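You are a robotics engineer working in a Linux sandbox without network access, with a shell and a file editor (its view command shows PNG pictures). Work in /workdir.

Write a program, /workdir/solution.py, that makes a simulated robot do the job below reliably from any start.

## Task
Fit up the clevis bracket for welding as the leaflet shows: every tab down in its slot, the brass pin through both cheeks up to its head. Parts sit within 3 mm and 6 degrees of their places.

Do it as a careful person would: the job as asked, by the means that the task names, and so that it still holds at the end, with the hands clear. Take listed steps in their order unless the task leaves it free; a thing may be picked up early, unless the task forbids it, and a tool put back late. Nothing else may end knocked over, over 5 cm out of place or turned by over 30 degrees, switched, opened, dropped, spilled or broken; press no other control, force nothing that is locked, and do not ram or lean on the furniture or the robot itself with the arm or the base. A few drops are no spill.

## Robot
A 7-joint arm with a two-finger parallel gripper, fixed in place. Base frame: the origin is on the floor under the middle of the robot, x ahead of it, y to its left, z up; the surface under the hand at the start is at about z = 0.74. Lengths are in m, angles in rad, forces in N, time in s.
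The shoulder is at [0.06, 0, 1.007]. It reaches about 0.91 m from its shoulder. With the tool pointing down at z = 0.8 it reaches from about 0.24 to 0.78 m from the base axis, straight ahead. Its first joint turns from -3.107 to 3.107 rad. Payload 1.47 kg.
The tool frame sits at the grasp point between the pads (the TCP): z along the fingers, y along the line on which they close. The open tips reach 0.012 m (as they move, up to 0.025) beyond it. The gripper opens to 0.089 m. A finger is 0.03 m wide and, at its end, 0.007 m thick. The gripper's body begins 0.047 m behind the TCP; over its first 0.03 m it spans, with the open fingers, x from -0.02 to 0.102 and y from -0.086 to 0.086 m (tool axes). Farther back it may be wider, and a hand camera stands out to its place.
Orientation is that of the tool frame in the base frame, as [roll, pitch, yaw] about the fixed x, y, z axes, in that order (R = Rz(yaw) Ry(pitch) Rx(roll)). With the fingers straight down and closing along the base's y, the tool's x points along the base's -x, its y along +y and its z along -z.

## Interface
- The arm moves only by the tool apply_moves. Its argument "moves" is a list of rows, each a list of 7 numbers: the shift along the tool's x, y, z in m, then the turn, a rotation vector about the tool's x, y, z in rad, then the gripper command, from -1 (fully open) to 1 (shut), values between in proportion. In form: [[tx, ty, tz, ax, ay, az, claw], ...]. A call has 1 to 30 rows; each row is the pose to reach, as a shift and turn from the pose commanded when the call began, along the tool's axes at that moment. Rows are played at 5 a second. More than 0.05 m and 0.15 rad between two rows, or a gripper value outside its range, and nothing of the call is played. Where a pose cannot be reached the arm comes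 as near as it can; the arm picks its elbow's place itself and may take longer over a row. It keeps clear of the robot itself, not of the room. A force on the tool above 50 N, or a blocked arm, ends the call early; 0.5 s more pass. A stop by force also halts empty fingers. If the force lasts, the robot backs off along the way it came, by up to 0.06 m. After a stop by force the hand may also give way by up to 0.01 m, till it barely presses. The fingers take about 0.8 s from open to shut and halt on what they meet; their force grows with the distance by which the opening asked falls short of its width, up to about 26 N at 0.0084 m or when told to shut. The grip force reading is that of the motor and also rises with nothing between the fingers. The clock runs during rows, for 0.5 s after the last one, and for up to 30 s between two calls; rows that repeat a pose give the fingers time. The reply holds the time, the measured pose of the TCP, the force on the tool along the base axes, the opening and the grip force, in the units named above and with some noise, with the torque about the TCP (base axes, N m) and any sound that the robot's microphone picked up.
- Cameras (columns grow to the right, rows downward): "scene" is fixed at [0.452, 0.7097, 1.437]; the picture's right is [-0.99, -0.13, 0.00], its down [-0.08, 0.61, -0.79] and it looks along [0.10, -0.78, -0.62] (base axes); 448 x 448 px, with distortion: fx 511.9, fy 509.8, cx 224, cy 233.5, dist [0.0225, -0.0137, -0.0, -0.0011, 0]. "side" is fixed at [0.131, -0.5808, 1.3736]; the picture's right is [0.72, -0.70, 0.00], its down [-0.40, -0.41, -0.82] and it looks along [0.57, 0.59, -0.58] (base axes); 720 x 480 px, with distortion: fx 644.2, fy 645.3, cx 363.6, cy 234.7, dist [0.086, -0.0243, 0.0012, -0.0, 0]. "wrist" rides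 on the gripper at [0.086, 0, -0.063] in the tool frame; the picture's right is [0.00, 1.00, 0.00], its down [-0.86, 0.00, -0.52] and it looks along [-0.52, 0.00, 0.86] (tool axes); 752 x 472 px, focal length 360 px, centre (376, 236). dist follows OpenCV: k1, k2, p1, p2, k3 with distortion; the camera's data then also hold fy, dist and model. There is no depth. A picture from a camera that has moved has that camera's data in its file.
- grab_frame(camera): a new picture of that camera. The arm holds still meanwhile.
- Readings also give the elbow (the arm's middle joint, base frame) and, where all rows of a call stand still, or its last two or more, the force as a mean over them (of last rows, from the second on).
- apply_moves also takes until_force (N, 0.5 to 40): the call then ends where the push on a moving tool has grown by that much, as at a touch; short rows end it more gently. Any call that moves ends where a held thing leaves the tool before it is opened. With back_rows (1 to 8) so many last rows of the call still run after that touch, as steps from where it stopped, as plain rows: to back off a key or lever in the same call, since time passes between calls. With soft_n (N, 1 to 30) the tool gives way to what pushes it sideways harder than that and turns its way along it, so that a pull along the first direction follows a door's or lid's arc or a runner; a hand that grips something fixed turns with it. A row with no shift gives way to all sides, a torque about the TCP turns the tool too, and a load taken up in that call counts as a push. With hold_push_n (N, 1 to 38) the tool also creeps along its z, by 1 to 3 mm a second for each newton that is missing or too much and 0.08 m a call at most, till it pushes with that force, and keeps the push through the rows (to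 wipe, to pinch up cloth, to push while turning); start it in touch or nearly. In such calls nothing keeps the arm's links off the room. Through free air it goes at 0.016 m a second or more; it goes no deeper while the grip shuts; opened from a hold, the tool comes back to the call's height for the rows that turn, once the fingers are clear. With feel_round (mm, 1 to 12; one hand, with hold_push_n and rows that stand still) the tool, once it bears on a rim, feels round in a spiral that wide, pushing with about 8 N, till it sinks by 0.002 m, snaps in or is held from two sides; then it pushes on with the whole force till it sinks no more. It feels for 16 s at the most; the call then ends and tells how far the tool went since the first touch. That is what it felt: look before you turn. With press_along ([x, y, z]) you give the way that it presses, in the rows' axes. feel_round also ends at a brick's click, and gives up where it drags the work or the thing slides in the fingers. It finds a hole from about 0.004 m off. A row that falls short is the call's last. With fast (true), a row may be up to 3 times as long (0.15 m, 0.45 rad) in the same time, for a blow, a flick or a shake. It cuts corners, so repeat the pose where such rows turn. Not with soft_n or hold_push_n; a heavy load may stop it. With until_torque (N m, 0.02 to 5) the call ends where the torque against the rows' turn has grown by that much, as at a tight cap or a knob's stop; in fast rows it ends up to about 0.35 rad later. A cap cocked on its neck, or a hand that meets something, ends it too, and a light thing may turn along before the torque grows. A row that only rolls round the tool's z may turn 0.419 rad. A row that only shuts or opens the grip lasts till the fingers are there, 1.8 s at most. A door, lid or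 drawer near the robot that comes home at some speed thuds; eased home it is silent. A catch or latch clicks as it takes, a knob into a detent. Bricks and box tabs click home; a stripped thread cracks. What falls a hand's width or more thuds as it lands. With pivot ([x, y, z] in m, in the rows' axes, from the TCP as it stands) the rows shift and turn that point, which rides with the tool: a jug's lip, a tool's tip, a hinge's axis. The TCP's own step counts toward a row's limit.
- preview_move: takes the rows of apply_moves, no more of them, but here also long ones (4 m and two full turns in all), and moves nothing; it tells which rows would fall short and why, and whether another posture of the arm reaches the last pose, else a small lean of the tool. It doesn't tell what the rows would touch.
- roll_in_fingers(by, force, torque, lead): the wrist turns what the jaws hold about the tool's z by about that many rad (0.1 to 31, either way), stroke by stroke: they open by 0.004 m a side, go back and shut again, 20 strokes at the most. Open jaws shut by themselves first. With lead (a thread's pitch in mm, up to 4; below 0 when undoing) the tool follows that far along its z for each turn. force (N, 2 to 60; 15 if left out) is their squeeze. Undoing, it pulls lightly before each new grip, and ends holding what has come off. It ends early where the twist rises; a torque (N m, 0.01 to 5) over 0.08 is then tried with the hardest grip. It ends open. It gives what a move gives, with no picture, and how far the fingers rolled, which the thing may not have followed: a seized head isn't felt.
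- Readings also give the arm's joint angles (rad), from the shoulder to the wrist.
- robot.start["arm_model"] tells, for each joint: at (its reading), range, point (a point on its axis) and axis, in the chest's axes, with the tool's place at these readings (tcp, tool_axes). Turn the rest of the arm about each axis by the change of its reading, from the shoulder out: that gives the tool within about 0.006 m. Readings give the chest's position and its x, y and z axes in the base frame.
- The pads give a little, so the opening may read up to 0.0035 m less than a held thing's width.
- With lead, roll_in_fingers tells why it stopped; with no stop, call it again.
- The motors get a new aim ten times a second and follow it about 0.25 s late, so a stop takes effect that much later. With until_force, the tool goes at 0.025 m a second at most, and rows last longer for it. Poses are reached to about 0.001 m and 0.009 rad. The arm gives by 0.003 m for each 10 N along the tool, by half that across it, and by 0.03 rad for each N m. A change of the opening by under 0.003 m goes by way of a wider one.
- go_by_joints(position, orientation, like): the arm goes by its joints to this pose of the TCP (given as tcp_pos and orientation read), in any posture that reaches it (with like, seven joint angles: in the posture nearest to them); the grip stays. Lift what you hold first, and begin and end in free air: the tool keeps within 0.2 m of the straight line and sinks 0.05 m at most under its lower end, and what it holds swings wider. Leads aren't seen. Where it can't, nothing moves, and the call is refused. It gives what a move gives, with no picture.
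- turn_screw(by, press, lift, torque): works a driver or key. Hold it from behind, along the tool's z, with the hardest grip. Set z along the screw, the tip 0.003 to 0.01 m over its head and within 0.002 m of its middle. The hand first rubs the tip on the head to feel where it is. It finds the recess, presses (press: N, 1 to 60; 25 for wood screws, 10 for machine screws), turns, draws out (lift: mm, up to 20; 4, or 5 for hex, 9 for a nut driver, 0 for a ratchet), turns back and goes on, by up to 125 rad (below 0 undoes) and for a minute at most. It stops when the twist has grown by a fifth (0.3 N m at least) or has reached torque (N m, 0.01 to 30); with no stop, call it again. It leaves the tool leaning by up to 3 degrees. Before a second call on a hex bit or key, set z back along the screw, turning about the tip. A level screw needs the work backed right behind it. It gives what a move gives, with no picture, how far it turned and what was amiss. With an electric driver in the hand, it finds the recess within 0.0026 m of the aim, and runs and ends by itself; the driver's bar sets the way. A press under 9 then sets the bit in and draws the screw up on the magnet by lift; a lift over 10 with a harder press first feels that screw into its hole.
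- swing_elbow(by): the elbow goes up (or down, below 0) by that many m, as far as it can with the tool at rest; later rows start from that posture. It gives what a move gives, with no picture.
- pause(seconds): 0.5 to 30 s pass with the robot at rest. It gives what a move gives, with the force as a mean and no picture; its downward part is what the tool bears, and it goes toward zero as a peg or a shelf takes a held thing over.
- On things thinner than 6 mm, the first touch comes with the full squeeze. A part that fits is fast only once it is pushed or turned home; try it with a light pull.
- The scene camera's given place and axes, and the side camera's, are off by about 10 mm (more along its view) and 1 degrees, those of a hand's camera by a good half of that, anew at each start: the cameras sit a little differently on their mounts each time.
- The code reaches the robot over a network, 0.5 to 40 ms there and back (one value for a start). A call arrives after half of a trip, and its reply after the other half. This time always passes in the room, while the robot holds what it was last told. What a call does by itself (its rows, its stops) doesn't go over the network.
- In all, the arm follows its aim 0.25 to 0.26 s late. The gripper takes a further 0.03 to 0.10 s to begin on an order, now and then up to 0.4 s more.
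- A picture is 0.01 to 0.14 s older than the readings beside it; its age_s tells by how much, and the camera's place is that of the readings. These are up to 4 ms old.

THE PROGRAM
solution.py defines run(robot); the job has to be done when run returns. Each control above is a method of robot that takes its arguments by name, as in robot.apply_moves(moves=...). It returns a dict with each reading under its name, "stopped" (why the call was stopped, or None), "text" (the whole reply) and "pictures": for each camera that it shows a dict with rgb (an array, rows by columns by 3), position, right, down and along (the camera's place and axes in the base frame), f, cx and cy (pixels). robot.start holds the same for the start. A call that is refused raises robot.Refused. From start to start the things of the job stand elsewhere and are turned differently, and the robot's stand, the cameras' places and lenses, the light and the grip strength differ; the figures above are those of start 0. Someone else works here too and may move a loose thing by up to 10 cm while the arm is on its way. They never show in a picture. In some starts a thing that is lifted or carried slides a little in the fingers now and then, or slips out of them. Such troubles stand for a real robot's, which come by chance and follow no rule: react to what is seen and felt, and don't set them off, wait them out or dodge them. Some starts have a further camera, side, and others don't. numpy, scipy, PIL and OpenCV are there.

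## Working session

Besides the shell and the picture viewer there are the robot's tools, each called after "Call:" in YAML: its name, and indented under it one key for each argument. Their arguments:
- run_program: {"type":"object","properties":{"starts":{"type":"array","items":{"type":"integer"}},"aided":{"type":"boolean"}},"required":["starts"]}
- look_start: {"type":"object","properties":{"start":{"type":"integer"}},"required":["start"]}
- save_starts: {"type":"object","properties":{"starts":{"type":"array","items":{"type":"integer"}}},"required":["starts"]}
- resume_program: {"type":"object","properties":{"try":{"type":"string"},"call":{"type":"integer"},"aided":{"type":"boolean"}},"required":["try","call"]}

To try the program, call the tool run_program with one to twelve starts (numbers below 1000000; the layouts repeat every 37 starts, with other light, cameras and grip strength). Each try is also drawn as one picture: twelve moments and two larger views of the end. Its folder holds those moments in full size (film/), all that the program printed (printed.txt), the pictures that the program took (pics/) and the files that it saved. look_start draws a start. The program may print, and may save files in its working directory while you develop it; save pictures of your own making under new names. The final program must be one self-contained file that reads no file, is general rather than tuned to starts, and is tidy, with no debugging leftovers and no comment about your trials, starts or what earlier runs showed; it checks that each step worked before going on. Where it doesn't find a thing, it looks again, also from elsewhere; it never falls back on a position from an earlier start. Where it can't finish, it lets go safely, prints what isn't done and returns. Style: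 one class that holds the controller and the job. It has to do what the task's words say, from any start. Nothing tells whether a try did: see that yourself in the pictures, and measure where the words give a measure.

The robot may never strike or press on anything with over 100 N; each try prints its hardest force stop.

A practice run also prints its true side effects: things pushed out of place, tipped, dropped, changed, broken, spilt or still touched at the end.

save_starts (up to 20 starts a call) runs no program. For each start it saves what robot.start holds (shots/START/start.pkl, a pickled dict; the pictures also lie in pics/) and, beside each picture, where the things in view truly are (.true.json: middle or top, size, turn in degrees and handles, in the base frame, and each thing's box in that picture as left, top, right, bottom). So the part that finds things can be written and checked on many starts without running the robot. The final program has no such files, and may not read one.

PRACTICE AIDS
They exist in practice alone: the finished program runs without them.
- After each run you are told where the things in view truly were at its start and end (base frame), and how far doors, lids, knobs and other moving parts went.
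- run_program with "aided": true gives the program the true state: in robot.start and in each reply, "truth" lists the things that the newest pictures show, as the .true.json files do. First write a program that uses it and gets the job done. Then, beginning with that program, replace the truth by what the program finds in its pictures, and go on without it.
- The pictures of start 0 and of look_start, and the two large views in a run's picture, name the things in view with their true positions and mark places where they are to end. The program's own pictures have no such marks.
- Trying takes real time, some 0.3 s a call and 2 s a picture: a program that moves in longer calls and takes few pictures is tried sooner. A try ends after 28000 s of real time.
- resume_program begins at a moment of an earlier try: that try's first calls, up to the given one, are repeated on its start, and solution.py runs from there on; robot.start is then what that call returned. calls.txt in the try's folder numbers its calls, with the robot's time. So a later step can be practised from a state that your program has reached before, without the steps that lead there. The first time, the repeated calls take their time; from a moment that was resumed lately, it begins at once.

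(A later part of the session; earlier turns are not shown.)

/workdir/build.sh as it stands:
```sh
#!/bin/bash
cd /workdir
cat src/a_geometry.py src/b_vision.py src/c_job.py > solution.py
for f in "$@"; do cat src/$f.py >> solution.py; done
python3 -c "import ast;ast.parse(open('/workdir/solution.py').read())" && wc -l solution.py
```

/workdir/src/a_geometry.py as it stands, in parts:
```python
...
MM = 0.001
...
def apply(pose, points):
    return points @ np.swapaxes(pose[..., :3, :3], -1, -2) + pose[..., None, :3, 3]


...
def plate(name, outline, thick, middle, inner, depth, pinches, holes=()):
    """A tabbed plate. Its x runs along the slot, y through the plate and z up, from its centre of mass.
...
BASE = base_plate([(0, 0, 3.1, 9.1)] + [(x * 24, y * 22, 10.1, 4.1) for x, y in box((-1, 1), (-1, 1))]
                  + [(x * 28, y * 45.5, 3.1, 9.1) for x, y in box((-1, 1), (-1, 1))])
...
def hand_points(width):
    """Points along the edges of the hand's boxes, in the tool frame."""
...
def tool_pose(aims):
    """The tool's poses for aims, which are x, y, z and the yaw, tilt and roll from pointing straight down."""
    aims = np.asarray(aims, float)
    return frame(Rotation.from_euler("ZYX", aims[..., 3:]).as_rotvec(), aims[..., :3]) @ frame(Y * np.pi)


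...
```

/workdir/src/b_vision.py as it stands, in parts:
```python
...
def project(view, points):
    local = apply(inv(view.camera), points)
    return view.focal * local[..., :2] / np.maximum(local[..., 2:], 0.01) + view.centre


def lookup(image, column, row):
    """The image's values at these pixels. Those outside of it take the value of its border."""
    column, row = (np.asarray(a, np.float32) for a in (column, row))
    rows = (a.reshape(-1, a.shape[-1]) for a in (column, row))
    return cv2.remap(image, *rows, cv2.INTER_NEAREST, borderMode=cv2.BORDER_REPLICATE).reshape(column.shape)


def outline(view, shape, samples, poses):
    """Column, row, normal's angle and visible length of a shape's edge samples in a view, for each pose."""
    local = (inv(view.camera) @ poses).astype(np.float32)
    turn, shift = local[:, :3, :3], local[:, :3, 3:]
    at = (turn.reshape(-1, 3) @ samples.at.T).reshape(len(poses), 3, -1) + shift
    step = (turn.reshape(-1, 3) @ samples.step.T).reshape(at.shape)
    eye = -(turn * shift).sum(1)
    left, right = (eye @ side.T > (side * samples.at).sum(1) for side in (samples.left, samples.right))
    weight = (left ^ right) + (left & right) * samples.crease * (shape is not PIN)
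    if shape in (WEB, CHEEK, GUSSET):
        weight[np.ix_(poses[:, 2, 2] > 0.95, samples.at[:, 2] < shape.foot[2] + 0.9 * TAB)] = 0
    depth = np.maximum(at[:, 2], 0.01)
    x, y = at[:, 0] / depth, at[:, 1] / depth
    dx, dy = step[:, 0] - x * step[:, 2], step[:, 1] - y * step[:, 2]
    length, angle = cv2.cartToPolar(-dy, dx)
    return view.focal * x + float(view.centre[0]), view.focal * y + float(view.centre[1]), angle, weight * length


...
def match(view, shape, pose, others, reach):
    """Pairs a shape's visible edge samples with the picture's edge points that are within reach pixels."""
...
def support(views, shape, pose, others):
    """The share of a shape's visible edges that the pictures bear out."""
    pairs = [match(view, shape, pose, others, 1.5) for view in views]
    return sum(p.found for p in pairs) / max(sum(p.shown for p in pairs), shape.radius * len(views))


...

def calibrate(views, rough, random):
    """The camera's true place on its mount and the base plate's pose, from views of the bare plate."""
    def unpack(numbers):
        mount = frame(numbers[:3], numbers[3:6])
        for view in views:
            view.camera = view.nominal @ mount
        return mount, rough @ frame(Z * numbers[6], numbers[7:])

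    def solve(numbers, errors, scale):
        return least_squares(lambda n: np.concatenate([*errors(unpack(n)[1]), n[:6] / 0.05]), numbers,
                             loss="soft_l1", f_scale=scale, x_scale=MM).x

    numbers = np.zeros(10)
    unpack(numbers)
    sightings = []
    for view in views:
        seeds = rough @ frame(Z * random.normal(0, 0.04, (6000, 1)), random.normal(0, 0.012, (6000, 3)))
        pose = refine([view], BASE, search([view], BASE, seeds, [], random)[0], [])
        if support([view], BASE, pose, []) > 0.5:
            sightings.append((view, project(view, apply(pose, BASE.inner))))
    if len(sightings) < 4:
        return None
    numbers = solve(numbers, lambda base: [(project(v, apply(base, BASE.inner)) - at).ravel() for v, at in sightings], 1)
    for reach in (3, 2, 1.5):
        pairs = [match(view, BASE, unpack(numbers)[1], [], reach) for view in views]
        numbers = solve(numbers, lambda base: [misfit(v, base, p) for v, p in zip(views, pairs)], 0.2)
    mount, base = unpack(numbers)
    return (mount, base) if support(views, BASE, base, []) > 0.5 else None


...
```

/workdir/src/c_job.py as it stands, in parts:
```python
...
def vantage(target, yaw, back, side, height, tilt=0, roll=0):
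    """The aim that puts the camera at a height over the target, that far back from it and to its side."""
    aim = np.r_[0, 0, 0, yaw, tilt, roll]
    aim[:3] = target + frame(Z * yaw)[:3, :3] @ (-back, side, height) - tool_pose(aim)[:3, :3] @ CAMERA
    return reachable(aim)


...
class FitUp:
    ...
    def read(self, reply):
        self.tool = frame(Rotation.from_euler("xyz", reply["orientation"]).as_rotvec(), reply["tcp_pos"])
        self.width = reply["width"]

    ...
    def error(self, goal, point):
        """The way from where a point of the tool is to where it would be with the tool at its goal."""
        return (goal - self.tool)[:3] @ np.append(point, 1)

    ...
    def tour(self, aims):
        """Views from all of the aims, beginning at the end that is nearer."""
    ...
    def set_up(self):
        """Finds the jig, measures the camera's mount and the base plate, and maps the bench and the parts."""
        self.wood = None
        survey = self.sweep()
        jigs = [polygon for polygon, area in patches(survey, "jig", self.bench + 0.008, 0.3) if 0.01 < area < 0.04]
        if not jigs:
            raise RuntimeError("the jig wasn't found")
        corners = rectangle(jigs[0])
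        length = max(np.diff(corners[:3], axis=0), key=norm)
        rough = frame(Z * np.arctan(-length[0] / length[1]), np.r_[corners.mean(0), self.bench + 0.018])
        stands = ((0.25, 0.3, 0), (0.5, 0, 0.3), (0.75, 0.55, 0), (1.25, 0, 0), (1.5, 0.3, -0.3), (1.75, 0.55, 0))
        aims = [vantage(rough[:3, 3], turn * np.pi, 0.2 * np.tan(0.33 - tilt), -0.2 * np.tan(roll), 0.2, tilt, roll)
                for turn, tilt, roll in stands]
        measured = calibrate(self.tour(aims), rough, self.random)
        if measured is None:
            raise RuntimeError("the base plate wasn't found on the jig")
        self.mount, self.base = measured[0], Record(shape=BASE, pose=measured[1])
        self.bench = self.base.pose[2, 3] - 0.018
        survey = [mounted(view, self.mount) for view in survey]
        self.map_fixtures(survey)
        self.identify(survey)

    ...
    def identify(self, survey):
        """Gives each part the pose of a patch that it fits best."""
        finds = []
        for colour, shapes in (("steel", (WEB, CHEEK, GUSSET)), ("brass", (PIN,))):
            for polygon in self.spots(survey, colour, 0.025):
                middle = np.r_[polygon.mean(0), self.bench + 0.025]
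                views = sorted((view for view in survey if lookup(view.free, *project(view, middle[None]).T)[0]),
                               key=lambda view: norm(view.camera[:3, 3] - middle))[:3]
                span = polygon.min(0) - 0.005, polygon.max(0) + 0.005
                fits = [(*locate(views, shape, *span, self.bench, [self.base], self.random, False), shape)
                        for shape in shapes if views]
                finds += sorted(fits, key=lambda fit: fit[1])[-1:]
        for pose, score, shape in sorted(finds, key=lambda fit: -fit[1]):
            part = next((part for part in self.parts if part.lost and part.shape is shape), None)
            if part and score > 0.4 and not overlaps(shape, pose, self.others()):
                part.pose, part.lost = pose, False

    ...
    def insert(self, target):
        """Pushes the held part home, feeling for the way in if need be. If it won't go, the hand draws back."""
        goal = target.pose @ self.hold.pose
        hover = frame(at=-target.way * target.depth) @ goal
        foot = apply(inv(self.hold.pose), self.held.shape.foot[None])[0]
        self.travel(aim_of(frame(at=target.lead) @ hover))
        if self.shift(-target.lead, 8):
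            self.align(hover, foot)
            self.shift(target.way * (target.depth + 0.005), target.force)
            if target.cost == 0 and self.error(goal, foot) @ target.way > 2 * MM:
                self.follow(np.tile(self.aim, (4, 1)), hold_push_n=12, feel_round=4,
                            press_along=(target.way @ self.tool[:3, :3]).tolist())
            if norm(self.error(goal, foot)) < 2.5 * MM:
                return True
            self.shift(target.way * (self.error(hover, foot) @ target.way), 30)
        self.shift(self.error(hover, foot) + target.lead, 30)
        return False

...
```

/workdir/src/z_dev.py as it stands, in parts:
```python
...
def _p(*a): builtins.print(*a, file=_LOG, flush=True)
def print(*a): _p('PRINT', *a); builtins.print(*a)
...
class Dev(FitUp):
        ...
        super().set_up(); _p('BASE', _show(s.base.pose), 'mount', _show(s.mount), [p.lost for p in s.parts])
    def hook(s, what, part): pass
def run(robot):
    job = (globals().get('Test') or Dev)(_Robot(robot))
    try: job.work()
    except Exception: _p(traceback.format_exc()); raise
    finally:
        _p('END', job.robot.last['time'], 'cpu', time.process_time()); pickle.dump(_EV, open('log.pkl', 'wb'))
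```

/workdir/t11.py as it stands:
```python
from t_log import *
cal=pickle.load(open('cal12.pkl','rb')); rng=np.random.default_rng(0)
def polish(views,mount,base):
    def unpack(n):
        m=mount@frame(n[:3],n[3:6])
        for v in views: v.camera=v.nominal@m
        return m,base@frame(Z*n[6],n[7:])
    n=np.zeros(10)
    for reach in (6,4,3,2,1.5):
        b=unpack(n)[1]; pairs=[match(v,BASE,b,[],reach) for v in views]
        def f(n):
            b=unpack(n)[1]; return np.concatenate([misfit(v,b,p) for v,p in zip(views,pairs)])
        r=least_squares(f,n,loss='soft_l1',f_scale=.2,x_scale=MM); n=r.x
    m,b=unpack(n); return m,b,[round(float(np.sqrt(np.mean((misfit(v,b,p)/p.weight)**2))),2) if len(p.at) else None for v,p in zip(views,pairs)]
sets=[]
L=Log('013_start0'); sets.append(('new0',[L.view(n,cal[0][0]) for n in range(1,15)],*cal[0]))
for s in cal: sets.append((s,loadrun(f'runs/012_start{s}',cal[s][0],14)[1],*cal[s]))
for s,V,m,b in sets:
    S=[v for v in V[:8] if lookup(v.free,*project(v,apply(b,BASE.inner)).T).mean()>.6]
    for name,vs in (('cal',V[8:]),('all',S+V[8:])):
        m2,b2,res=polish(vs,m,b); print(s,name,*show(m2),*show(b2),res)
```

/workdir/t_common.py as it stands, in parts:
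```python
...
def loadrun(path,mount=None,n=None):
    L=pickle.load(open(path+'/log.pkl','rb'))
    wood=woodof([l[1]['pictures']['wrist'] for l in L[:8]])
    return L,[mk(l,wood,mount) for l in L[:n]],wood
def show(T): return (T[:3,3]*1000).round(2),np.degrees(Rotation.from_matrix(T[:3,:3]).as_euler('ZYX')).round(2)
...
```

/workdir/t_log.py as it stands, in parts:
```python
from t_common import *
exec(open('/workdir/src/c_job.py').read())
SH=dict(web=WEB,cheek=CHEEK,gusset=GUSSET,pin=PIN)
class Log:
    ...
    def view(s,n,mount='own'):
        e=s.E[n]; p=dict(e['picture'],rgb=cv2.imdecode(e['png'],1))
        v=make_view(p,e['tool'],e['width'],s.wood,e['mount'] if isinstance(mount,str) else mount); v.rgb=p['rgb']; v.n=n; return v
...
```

Call:
run_program:
  starts: [0,7]

```text
start 0: the program ran to its end; ended at 39 s after 37 calls; force stops 0; side effects: none; picture: runs/014_start0/film.png
truly, at the start (base frame, m): cheek plate middle [0.575, 0.293, 0.785], turned -90.0 degrees; cheek plate middle [0.575, 0.235, 0.785], turned -90.0 degrees; web plate middle [0.575, 0.179, 0.763], turned -90.0 degrees; gusset middle [0.629, -0.169, 0.765], turned 0.0 degrees; gusset middle [0.629, -0.223, 0.765], turned 0.0 degrees; gusset middle [0.629, -0.277, 0.765], turned 0.0 degrees; gusset middle [0.629, -0.331, 0.765], turned 0.0 degrees; alignment pin middle [0.53, -0.212, 0.766], turned -91.0 degrees; slotted base plate middle [0.575, 0.0, 0.753], turned -90.0 degrees
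truly, at the end (base frame, m): cheek plate middle [0.575, 0.293, 0.785], turned -90.0 degrees; cheek plate middle [0.575, 0.235, 0.785], turned -90.0 degrees; web plate middle [0.575, 0.179, 0.763], turned -90.0 degrees; gusset middle [0.629, -0.169, 0.765], turned 0.0 degrees; gusset middle [0.629, -0.223, 0.765], turned 0.0 degrees; gusset middle [0.629, -0.277, 0.765], turned 0.0 degrees; gusset middle [0.629, -0.331, 0.765], turned 0.0 degrees; alignment pin middle [0.53, -0.212, 0.766], turned -91.0 degrees; slotted base plate middle [0.575, 0.0, 0.753], turned -90.0 degrees; leaflet middle [0.835, -0.098, 0.873], turned -109.0 degrees

start 7: the program ran to its end; ended at 39 s after 37 calls; force stops 0; side effects: none; picture: runs/014_start7/film.png
truly, at the start (base frame, m): cheek plate middle [0.625, 0.393, 0.785], turned -90.0 degrees; cheek plate middle [0.625, 0.335, 0.785], turned -90.0 degrees; web plate middle [0.625, 0.279, 0.763], turned -90.0 degrees; gusset middle [0.679, -0.069, 0.765], turned 0.0 degrees; gusset middle [0.679, -0.123, 0.765], turned 0.0 degrees; gusset middle [0.679, -0.177, 0.765], turned 0.0 degrees; gusset middle [0.679, -0.231, 0.765], turned 0.0 degrees; alignment pin middle [0.58, -0.112, 0.766], turned -91.0 degrees; slotted base plate middle [0.625, 0.1, 0.753], turned -90.0 degrees
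truly, at the end (base frame, m): cheek plate middle [0.625, 0.393, 0.785], turned -90.0 degrees; cheek plate middle [0.625, 0.335, 0.785], turned -90.0 degrees; web plate middle [0.625, 0.279, 0.763], turned -90.0 degrees; gusset middle [0.679, -0.069, 0.765], turned 0.0 degrees; gusset middle [0.679, -0.123, 0.765], turned 0.0 degrees; gusset middle [0.679, -0.177, 0.765], turned 0.0 degrees; gusset middle [0.679, -0.231, 0.765], turned 0.0 degrees; alignment pin middle [0.58, -0.112, 0.766], turned -91.0 degrees; slotted base plate middle [0.625, 0.1, 0.753], turned -90.0 degrees; leaflet middle [0.86, 0.071, 0.873], turned -98.0 degrees
```

```bash
cd /workdir && cat > t12.py <<'E'
from t_log import *
src=open('t11.py').read(); exec(src[src.index('cal=pickle'):src.index('sets=[]')])
for s in (0,7):
    L=Log(f'014_start{s}'); L.wood=loadrun(f'runs/012_start{s}',None,1)[2]
    V=[L.view(n,cal[s][0]) for n in range(1,22)]
    for k in range(3):
        m,b,res=polish(V[k::3],*cal[s]); print(s,k,*show(m),*show(b),res)
    print([(norm((V[i].nominal-V[i+1].nominal)[:3,3])*1000).round(2) for i in range(20) if i%3<2])
    print([L.E[n]['picture']['age_s'] for n in range(1,22)])
E
python3 t12.py
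```

```text
0 0 [-0.62  6.66  9.54] [ 0.29  0.45 -0.09] [574.41   0.74 757.45] [-0.01  0.    0.  ] [0.24, 0.34, 0.21, 0.35, 0.32, 0.33, 0.41]
0 1 [-0.62  6.92  9.59] [ 0.29  0.45 -0.03] [574.4    0.7  757.45] [-0.01  0.    0.  ] [0.2, 0.33, 0.21, 0.33, 0.41, 0.31, 0.4]
0 2 [-0.61  6.96  9.49] [ 0.32  0.45 -0.03] [574.4    0.72 757.55] [-0.03  0.    0.  ] [0.19, 0.35, 0.2, 0.26, 0.43, 0.34, 0.41]
[np.float64(0.2), np.float64(0.1), np.float64(0.14), np.float64(0.0), np.float64(1.0), np.float64(0.2), np.float64(0.14), np.float64(0.1), np.float64(0.1), np.float64(0.0), np.float64(0.22), np.float64(0.1), np.float64(0.14), np.float64(0.14)]
[0.089, 0.103, 0.114, 0.091, 0.105, 0.107, 0.108, 0.112, 0.09, 0.114, 0.118, 0.109, 0.089, 0.116, 0.118, 0.108, 0.089, 0.114, 0.104, 0.108, 0.086]
7 0 [ 3.16  4.56 12.31] [ 0.03  0.16 -0.29] [624.07  99.98 757.16] [0.05 0.   0.  ] [0.26, 0.31, 0.26, 0.23, 0.55, 0.37, 0.26]
7 1 [ 3.19  4.59 12.28] [ 0.04  0.16 -0.3 ] [624.07 100.02 757.15] [0.05 0.   0.  ] [0.3, 0.32, 0.24, 0.27, 0.4, 0.42, 0.24]
7 2 [ 3.17  4.57 12.26] [ 0.02  0.17 -0.3 ] [624.04 100.02 757.16] [0.06 0.   0.  ] [0.3, 0.3, 0.24, 0.26, 0.47, 0.42, 0.22]
[np.float64(0.3), np.float64(0.1), np.float64(0.22), np.float64(0.0), np.float64(0.14), np.float64(0.14), np.float64(0.14), np.float64(0.1), np.float64(0.22), np.float64(0.14), np.float64(0.24), np.float64(0.1), np.float64(0.1), np.float64(0.1)]
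[0.047, 0.019, 0.037, 0.027, 0.042, 0.028, 0.023, 0.041, 0.04, 0.034, 0.019, 0.017, 0.043, 0.028, 0.036, 0.03, 0.035, 0.033, 0.047, 0.032, 0.03]
```

```bash
cd /workdir && python3 - <<'E'
b=open('src/b_vision.py').read()
b=b.replace('''def calibrate(views, rough, random):
    """The camera's true place on its mount and the base plate's pose, from views of the bare plate."""''','''def calibrate(close, far, rough, random):
    """The camera's true place on its mount and the base plate's pose, from close and far views of the bare plate."""''')
b=b.replace('''    numbers = np.zeros(10)
    unpack(numbers)
    sightings = []
    for view in views:
''','''    views, numbers, sightings = close + far, np.zeros(10), []
    for view in close:
''')
b=b.replace("for reach in (3, 2, 1.5):\n        pairs = [match(view, BASE, unpack(numbers)[1], [], reach) for view in views]","for reach in (4, 3, 2, 1.5):\n        base = unpack(numbers)[1]\n        pairs = [match(view, BASE, base, [], reach) for view in views]")
b=b.replace("support(views, BASE, base, []) > 0.5 else None","support(views, BASE, base, []) > 0.7 else None")
open('src/b_vision.py','w').write(b)
c=open('src/c_job.py').read()
c=c.replace('''        stands = ((0.25, 0.3, 0), (0.5, 0, 0.3), (0.75, 0.55, 0), (1.25, 0, 0), (1.5, 0.3, -0.3), (1.75, 0.55, 0))
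        aims = [vantage(rough[:3, 3], turn * np.pi, 0.2 * np.tan(0.33 - tilt), -0.2 * np.tan(roll), 0.2, tilt, roll)
                for turn, tilt, roll in stands]
        measured = calibrate(self.tour(aims), rough, self.random)
''','''        stands = [(0.25, 0, 0.05, 0.3, 0), (0.5, 0.06, -0.08, 0, 0.3), (0.75, -0.05, 0, 0.55, 0), (1, 0.06, 0.07, 0, 0),
                  (1.25, 0.06, -0.07, 0, 0), (1.5, 0, 0.06, 0.3, -0.3), (1.75, -0.05, 0.05, 0.55, 0)]
        close = self.tour([vantage(rough[:3, 3], turn * np.pi, back, side, 0.2, *lean) for turn, back, side, *lean in stands])
        measured = calibrate(close, [view for view in survey if shows(view, rough[:3, 3])], rough, self.random)
''')
c=c.replace('''sorted((view for view in survey if lookup(view.free, *project(view, middle[None]).T)[0]),''','''sorted((view for view in survey if shows(view, middle)),''')
c=c.replace('''            if norm(self.error(goal, foot)) < 2.5 * MM:
''','''            if self.error(goal, foot) @ target.way < 3 * MM:
''')
open('src/c_job.py','w').write(c)
b=open('src/b_vision.py').read()
b=b.replace('''def outline(view, shape, samples, poses):''','''def shows(view, point):
    return bool(lookup(view.free, *project(view, point[None]).T)[0])


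def outline(view, shape, samples, poses):''')
open('src/b_vision.py','w').write(b)
E
python3 - <<'E'
import sys; sys.path.insert(0,'/workdir')
from t_log import *
B=np.array([.575,0,.758])
for turn,back,side,*lean in [(0.25, 0, 0.05, 0.3, 0), (0.5, 0.06, -0.08, 0, 0.3), (0.75, -0.05, 0, 0.55, 0), (1, 0.06, 0.07, 0, 0),(1.25, 0.06, -0.07, 0, 0), (1.5, 0, 0.06, 0.3, -0.3), (1.75, -0.05, 0.05, 0.55, 0)]:
    a=vantage(B,turn*np.pi,back,side,.2,*lean); P=apply(tool_pose(a),hand_points(.089))-B
    print(a.round(3),'lowest',(P[:,2].min()+.758).round(3),'leaflet gap',(0.11+.7*(P[:,2]+.018)-P[:,0]).min().round(3))
E
./build.sh z_dev
```

```text
[0.585 0.08  0.872 0.785 0.3   0.   ] lowest 0.856 leaflet gap 0.138
[0.636 0.026 0.898 1.571 0.    0.3  ] lowest 0.871 leaflet gap 0.075
[0.511 0.064 0.859 2.356 0.55  0.   ] lowest 0.841 leaflet gap 0.206
[ 0.549 -0.07   0.895  3.142  0.     0.   ] lowest 0.883 leaflet gap 0.178
[0.507 0.031 0.895 3.927 0.    0.   ] lowest 0.883 leaflet gap 0.231
[ 0.616 -0.064  0.875  4.712  0.3   -0.3  ] lowest 0.845 leaflet gap 0.076
[ 0.665 -0.028  0.859  5.498  0.55   0.   ] lowest 0.841 leaflet gap 0.042
1186 solution.py
```

```bash
cd /workdir && python3 - <<'E'
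z=open('src/z_dev.py').read()
z=z.replace("    def hook(s, what, part): pass\n","""    def hook(s, what, part): pass
    LIMIT = 3; nset = 0
    def let_go(s):
        s.nset += 1
        if s.nset > s.LIMIT: raise _Abort()
        super().let_go()
class _Abort(Exception): pass
""")
z=z.replace("    except Exception: _p(","    except _Abort: print('aborted')\n    except Exception: _p(")
open('src/z_dev.py','w').write(z)
E
./build.sh z_dev
```

```text
1193 solution.py
```

Call:
run_program:
  starts: [0,17]
  aided: true

```text
start 0: the program ran to its end; ended at 1180 s after 618 calls; force stops 0; side effects: none; picture: runs/015_start0/film.png
truly, at the start (base frame, m): cheek plate middle [0.575, 0.293, 0.785], turned -90.0 degrees; cheek plate middle [0.575, 0.235, 0.785], turned -90.0 degrees; web plate middle [0.575, 0.179, 0.763], turned -90.0 degrees; gusset middle [0.629, -0.169, 0.765], turned 0.0 degrees; gusset middle [0.629, -0.223, 0.765], turned 0.0 degrees; gusset middle [0.629, -0.277, 0.765], turned 0.0 degrees; gusset middle [0.629, -0.331, 0.765], turned 0.0 degrees; alignment pin middle [0.53, -0.212, 0.766], turned -91.0 degrees; slotted base plate middle [0.575, 0.0, 0.753], turned -90.0 degrees
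truly, at the end (base frame, m): cheek plate middle [0.575, 0.022, 0.791], turned -90.0 degrees; cheek plate middle [0.575, -0.022, 0.791], turned -90.0 degrees; web plate middle [0.575, 0.0, 0.769], turned -90.0 degrees; gusset middle [0.603, 0.045, 0.771], turned 90.0 degrees; gusset middle [0.547, 0.045, 0.771], turned 90.0 degrees; gusset middle [0.603, -0.045, 0.771], turned -90.0 degrees; gusset middle [0.547, -0.045, 0.771], turned -90.0 degrees; alignment pin middle [0.575, 0.002, 0.807], turned 180.0 degrees
Setback: the hand has no room to handle the pin.
Setback: the web wasn't found.
Setback: the hand has no room to handle the web.
Setback: the web wasn't found.
aborted

start 17: the program ran to its end; ended at 820 s after 444 calls; force stops 0; side effects: none; picture: runs/015_start17/film.png
truly, at the start (base frame, m): cheek plate middle [0.675, 0.393, 0.785], turned -90.0 degrees; cheek plate middle [0.675, 0.335, 0.785], turned -90.0 degrees; web plate middle [0.675, 0.279, 0.763], turned -90.0 degrees; gusset middle [0.729, -0.069, 0.765], turned 0.0 degrees; gusset middle [0.729, -0.123, 0.765], turned 0.0 degrees; gusset middle [0.729, -0.177, 0.765], turned 0.0 degrees; gusset middle [0.729, -0.231, 0.765], turned 0.0 degrees; alignment pin middle [0.63, -0.112, 0.766], turned -91.0 degrees; slotted base plate middle [0.675, 0.1, 0.753], turned -90.0 degrees
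truly, at the end (base frame, m): cheek plate middle [0.675, 0.122, 0.791], turned -90.0 degrees; cheek plate middle [0.675, 0.078, 0.791], turned -90.0 degrees; web plate middle [0.675, 0.1, 0.769], turned -90.0 degrees; gusset middle [0.703, 0.145, 0.771], turned 90.0 degrees; gusset middle [0.647, 0.145, 0.771], turned 90.0 degrees; gusset middle [0.703, 0.055, 0.771], turned -90.0 degrees; gusset middle [0.647, 0.055, 0.771], turned -90.0 degrees; alignment pin middle [0.675, 0.1, 0.807], turned 0.0 degrees
Setback: the hand has no room to handle the pin.
Setback: the web wasn't found.
Setback: the web wasn't found.
Setback: the web wasn't found.
aborted
```

```bash
cd /workdir; grep -v '^  c[0-9]' runs/015_start0/dbg.txt | cut -c1-170 | sed -n '/^BASE/,$p' | head -130
```

```text
BASE [574.4   0.7 757.6] [-0.1  0.   0. ] mount [-0.3  6.6  9.3] [ 0.3 -0.1  0.4] [False, False, False, False, False, False, False, False]
FIND web lost=False c32
      fit web 0.86 [574.4 179.6 765.3] [-89.9   0.5  -0.3] from first 0.7mm views [16, 17, 18]
   found rel [ -0.2 179.    7.7] [-89.8   0.5  -0.3] cpu 1.0
      truth [0.575, 0.179, 0.763] -90.0 0 est-true [-0.6  0.6 -0.2]
PLAN web pick [ 0.574  0.18   0.787  4.714 -0.005  0.008] put [ 0.574  0.001  0.794  4.711 -0.     0.   ] width 0.006 cost 0.00 0 room 9.0 9.0 cpu 0.4
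   pregrasp belief 0.97 pic 19
   PICKED [ 0.6  0.  -0. ] [-0.   0.   0.1]
PLAN web pick [ 0.575  0.179  0.808  4.713 -0.003  0.009] put [0.574 0.001 0.794 4.711 0.002 0.   ] width 0.006 cost 0.00 0 room 9.0 9.0 cpu 0.0
   SLID False pic 20 [ 0.  0. -0.] [-0.  0.  0.]
      truth [0.434, 0.0, 0.801] -90.0 0 est-true [-0.3  0.5 -0.7]
   INSERT True foot [ 0.5 -0.3 -0.3]
FIND web lost=False c58
      fit web 0.82 [573.9   0.1 771.2] [-90.6   0.2   0.2] from first 1.0mm views [21, 22, 23]
   found rel [-0.4 -0.6 13.5] [-90.5   0.2   0.2] cpu 1.0
      truth [0.575, 0.0, 0.769] -90.0 0 est-true [-1.1  0.1 -0.3]
FIND cheek lost=False c68
      fit cheek 0.92 [574.5 235.8 777.6] [ 0.1 -0.1  0.1] from first 0.3mm views [24, 25, 26]
   found rel [ -0.1 235.2  19.9] [ 0.1 -0.1  0.1] cpu 1.1
      truth [0.575, 0.235, 0.785] -90.0 0 est-true [-0.5  0.9 -1.4]
PLAN cheek pick [ 0.575  0.236  0.817  3.143 -0.002  0.001] put [ 0.574 -0.021  0.824  3.14  -0.     0.   ] width 0.008 cost 0.00 0 room 9.0 9.0 cpu 0.4
   pregrasp belief 0.92 pic 27
   PICKED [-0.2  0.  -0.5] [-0.   0.   0.2]
PLAN cheek pick [0.574 0.237 0.838 3.144 0.002 0.002] put [ 0.574 -0.021  0.824  3.14   0.004  0.   ] width 0.008 cost 0.00 0 room 9.0 9.0 cpu 0.0
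   SLID False pic 28 [0. 0. 0.] [-0.  0.  0.]
      truth [0.435, -0.033, 0.822] -90.0 1 est-true [-0.7 -0.3 -0.7]
   INSERT True foot [ 0.2 -0.3 -0.7]
FIND cheek lost=False c90
      fit cheek 0.67 [574.7 -21.  783.9] [ 0.3 -0.   0.3] from first 0.8mm views [29, 30, 31]
   found rel [  0.3 -21.6  26.3] [ 0.4 -0.   0.3] cpu 1.5
      truth [0.575, -0.022, 0.791] -90.0 0 est-true [-0.3  1.  -1.1]
FIND cheek lost=False c100
      fit cheek 0.91 [574.8 293.7 777.4] [180.    0.1   0.3] from first 0.6mm views [32, 33, 34]
   found rel [  0.1 293.   19.8] [-180.     0.1    0.3] cpu 1.4
      truth [0.575, 0.293, 0.785] -90.0 0 est-true [-0.3  0.7 -1.6]
PLAN cheek pick [0.575 0.294 0.817 3.141 0.006 0.001] put [ 0.574  0.023  0.824  3.14  -0.     0.   ] width 0.008 cost 0.00 0 room 9.0 3.6 cpu 0.5
   pregrasp belief 0.96 pic 35
   PICKED [-1.1  0.   1.5] [-0.   0.  -0.2]
PLAN cheek pick [0.573 0.294 0.836 3.14  0.003 0.002] put [ 0.573  0.023  0.822  3.14  -0.003  0.   ] width 0.008 cost 0.00 0 room 9.0 3.6 cpu 0.0
   SLID False pic 36 [ 0. -0.  0.] [0. 0. 0.]
      truth [0.434, 0.036, 0.823] -90.0 1 est-true [ 0.3 -0.5 -1.7]
   INSERT True foot [ 1.  -0.5 -0.9]
FIND cheek lost=False c127
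      fit cheek 0.76 [574.8  22.9 783.6] [179.9   0.2  -0.3] from first 0.9mm views [37, 38, 39]
   found rel [ 0.4 22.2 26. ] [180.    0.2  -0.3] cpu 1.6
      truth [0.575, 0.022, 0.791] -90.0 0 est-true [-0.2  0.9 -1.4]
FIND gusset lost=False c137
      fit gusset 0.88 [ 625.4 -168.4  761.9] [ 0.1 -0.3  0.5] from first 0.6mm views [40, 41, 42]
   found rel [  51.2 -169.     4.3] [ 0.2 -0.3  0.5] cpu 1.3
      truth [0.629, -0.169, 0.765] 0.0 0 est-true [-0.6  0.6 -1.6]
PLAN gusset pick [ 0.633 -0.168  0.788  3.144 -0.008  0.005] put [ 0.602  0.049  0.795  4.711 -0.     0.   ] width 0.006 cost 0.38 0 room 9.0 6.1 cpu 0.5
   pregrasp belief 0.98 pic 43
   PICKED [0.4 0.  0.2] [-0.   0.   0.2]
PLAN gusset pick [ 0.632 -0.169  0.807  3.145 -0.007  0.002] put [0.602 0.05  0.794 4.711 0.003 0.   ] width 0.006 cost 0.38 0 room 9.0 6.4 cpu 0.0
   SLID False pic 44 [ 0. -0. -0.] [-0.  0. -0.]
      truth [0.434, 0.057, 0.802] 90.0 1 est-true [ 0.  -0.1 -1.3]
   INSERT True foot [ 0.2 -0.7 -0.8]
FIND gusset lost=False c164
      fit gusset 0.81 [602.3  42.7 768.2] [90.1 -0.3  0.5] from first 1.6mm views [45, 46, 47]
   found rel [27.9 42.1 10.6] [90.1 -0.3  0.5] cpu 1.4
      truth [0.603, 0.045, 0.771] 90.0 0 est-true [-0.7  0.7 -1.3]
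FIND gusset lost=False c174
      fit gusset 0.83 [ 625.3 -222.4  762.2] [ 0.4 -0.   0.1] from first 0.4mm views [48, 49, 50]
   found rel [  51.2 -223.     4.5] [ 0.5 -0.   0.1] cpu 1.2
      truth [0.629, -0.223, 0.765] 0.0 0 est-true [-0.7  0.7 -1.3]
PLAN gusset pick [ 0.633 -0.222  0.788  3.149 -0.003  0.001] put [ 0.546  0.049  0.795  4.711 -0.     0.   ] width 0.006 cost 0.38 0 room 5.3 6.1 cpu 0.8
   pregrasp belief 0.96 pic 51
   PICKED [-0.5  0.   0.8] [-0.  0.  0.]
PLAN gusset pick [ 0.632 -0.221  0.808  3.147 -0.002  0.002] put [0.546 0.049 0.794 4.711 0.001 0.   ] width 0.006 cost 0.38 0 room 9.0 5.7 cpu 0.0
   SLID False pic 52 [-0.  0.  0.] [ 0.  0. -0.]
      truth [0.434, 0.058, 0.803] 90.0 0 est-true [-0.1 -0.9 -0.5]
   INSERT True foot [ 0.5 -0.7 -0.5]
FIND gusset lost=False c199
      fit gusset 0.73 [546.2  42.7 767.6] [89.4 -0.1  0.5] from first 1.7mm views [53, 54, 55]
   found rel [-28.2  42.1   9.9] [89.4 -0.1  0.5] cpu 1.1
      truth [0.547, 0.045, 0.771] 90.0 0 est-true [-0.7  0.8 -2. ]
FIND gusset lost=False c209
      fit gusset 0.86 [ 625.2 -276.5  762.1] [ 0.3 -0.1  0.6] from first 0.4mm views [56, 57, 58]
   found rel [  51.2 -277.1    4.5] [ 0.4 -0.1  0.6] cpu 1.0
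      truth [0.629, -0.277, 0.765] 0.0 0 est-true [-0.7  0.5 -1.4]
PLAN gusset pick [ 0.633 -0.276  0.788  0.005  0.011 -0.001] put [ 0.602 -0.048  0.795  4.711 -0.     0.   ] width 0.006 cost 0.38 0 room 9.0 6.8 cpu 0.7
   pregrasp belief 0.95 pic 59
   PICKED [0.8 0.  0.4] [-0.  0. -0.]
PLAN gusset pick [ 0.634 -0.275  0.809  0.008  0.009 -0.002] put [ 0.602 -0.047  0.794  4.711 -0.     0.   ] width 0.006 cost 0.38 0 room 9.0 6.0 cpu 0.0
   SLID False pic 60 [0. 0. 0.] [-0.  0. -0.]
      truth [0.434, -0.055, 0.803] -90.0 1 est-true [ 0.1  0.1 -1.2]
   INSERT True foot [ 0.9 -0.8 -0.4]
FIND gusset lost=False c236
      fit gusset 0.80 [602.5 -40.8 768.6] [-90.1   0.2   0.1] from first 0.9mm views [61, 62, 63]
   found rel [ 28.2 -41.4  10.9] [-90.    0.2   0.1] cpu 1.2
      truth [0.603, -0.044, 0.771] -90.0 0 est-true [-0.5  0.2 -1. ]
FIND gusset lost=False c246
      fit gusset 0.83 [ 625.2 -330.6  762.1] [ 0.4 -0.1  0.3] from first 0.9mm views [64, 65, 66]
   found rel [  51.2 -331.2    4.5] [ 0.5 -0.1  0.3] cpu 1.1
      truth [0.629, -0.331, 0.765] 0.0 0 est-true [-0.8  0.5 -1.4]
PLAN gusset pick [ 0.633 -0.33   0.788  3.149 -0.005  0.001] put [ 0.546 -0.048  0.795  1.57  -0.     0.   ] width 0.006 cost 0.38 0 room 9.0 6.7 cpu 0.6
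   pregrasp belief 0.98 pic 67
   PICKED [ 1.7  0.  -0.4] [-0.  0. -0.]
PLAN gusset pick [ 0.634 -0.331  0.809  3.151 -0.005  0.004] put [ 0.546 -0.049  0.795  1.57  -0.     0.   ] width 0.006 cost 0.38 0 room 9.0 8.4 cpu 0.0
   SLID False pic 68 [0. 0. 0.] [-0.  0. -0.]
      truth [0.434, -0.055, 0.802] -90.0 0 est-true [-0.2  1.1 -0.7]
   INSERT True foot [ 1.2 -0.7 -0.7]
FIND gusset lost=False c274
      fit gusset 0.80 [546.  -41.6 768.8] [-90.   -0.    0.4] from first 1.5mm views [69, 70, 71]
   found rel [-28.3 -42.3  11.2] [-89.9  -0.    0.4] cpu 1.1
      truth [0.547, -0.045, 0.771] -90.0 0 est-true [-1.   0.4 -0.7]
FIND pin lost=False c284
      fit pin 0.69 [ 529.5 -220.4  764.7] [89.8  0.   0.7] from first 1.2mm views [72, 73, 74]
   found rel [ -44.6 -221.1    7.1] [89.9  0.   0.7] cpu 1.8
      truth [0.53, -0.212, 0.766] -91.0 90 est-true [-0.5  1.6 -1.4]
PLAN pin pick [ 0.529 -0.257  0.777  1.567  0.011 -0.   ] put [ 0.574 -0.044  0.82   1.57  -0.     0.   ] width 0.024 cost 0.00 0 room 3.9 3.6 cpu 0.0
   pregrasp belief 0.47 pic 75
   PICKED [0.3 0.  1.6] [-0.  0.  0.]
PRINT Setback: the hand has no room to handle the pin.
FIND pin lost=True c304
      fit pin 0.65 [ 529.1 -220.9  764.7] [90.1  0.  -0.1] from first 0.9mm views [76, 77, 78, 79]
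      fit pin 0.68 [ 529.4 -220.8  764.8] [90.   0.   0.3] from first 0.4mm views [80, 81, 82]
   found rel [ -44.7 -221.5    7.2] [90.1  0.   0.3] cpu 6.4
      truth [0.53, -0.212, 0.766] -169.0 90 est-true [-0.6  1.2 -1.3]
FIND pin lost=False c320
      fit pin 0.68 [ 529.4 -220.7  764.6] [90.1  0.   0.2] from first 0.2mm views [83, 84, 85]
   found rel [ -44.7 -221.4    7. ] [90.1  0.   0.2] cpu 2.6
      truth [0.53, -0.212, 0.766] -169.0 90 est-true [-0.6  1.3 -1.4]
PLAN pin pick [ 0.529 -0.257  0.777  1.572  0.003  0.   ] put [ 0.574 -0.044  0.82   1.57  -0.     0.   ] width 0.024 cost 0.00 0 room 3.7 3.6 cpu 0.0
   pregrasp belief 0.44 pic 86
   PICKED [ 0.7  0.  -0.7] [-0.   0.   0.1]
PLAN pin pick [ 0.528 -0.259  0.796  1.574  0.006  0.002] put [ 0.574 -0.045  0.82   1.57   0.001  0.   ] width 0.024 cost 0.00 0 room 8.2 4.3 cpu 0.0
   SLID False pic 87 [-0.  0.  0.] [-0.  0.  0.]
      truth [0.434, -0.091, 0.809] -171.0 90 est-true [-0.3  1.3 -1.6]
   INSERT True foot [-0.3  3.9 -0.3]
```

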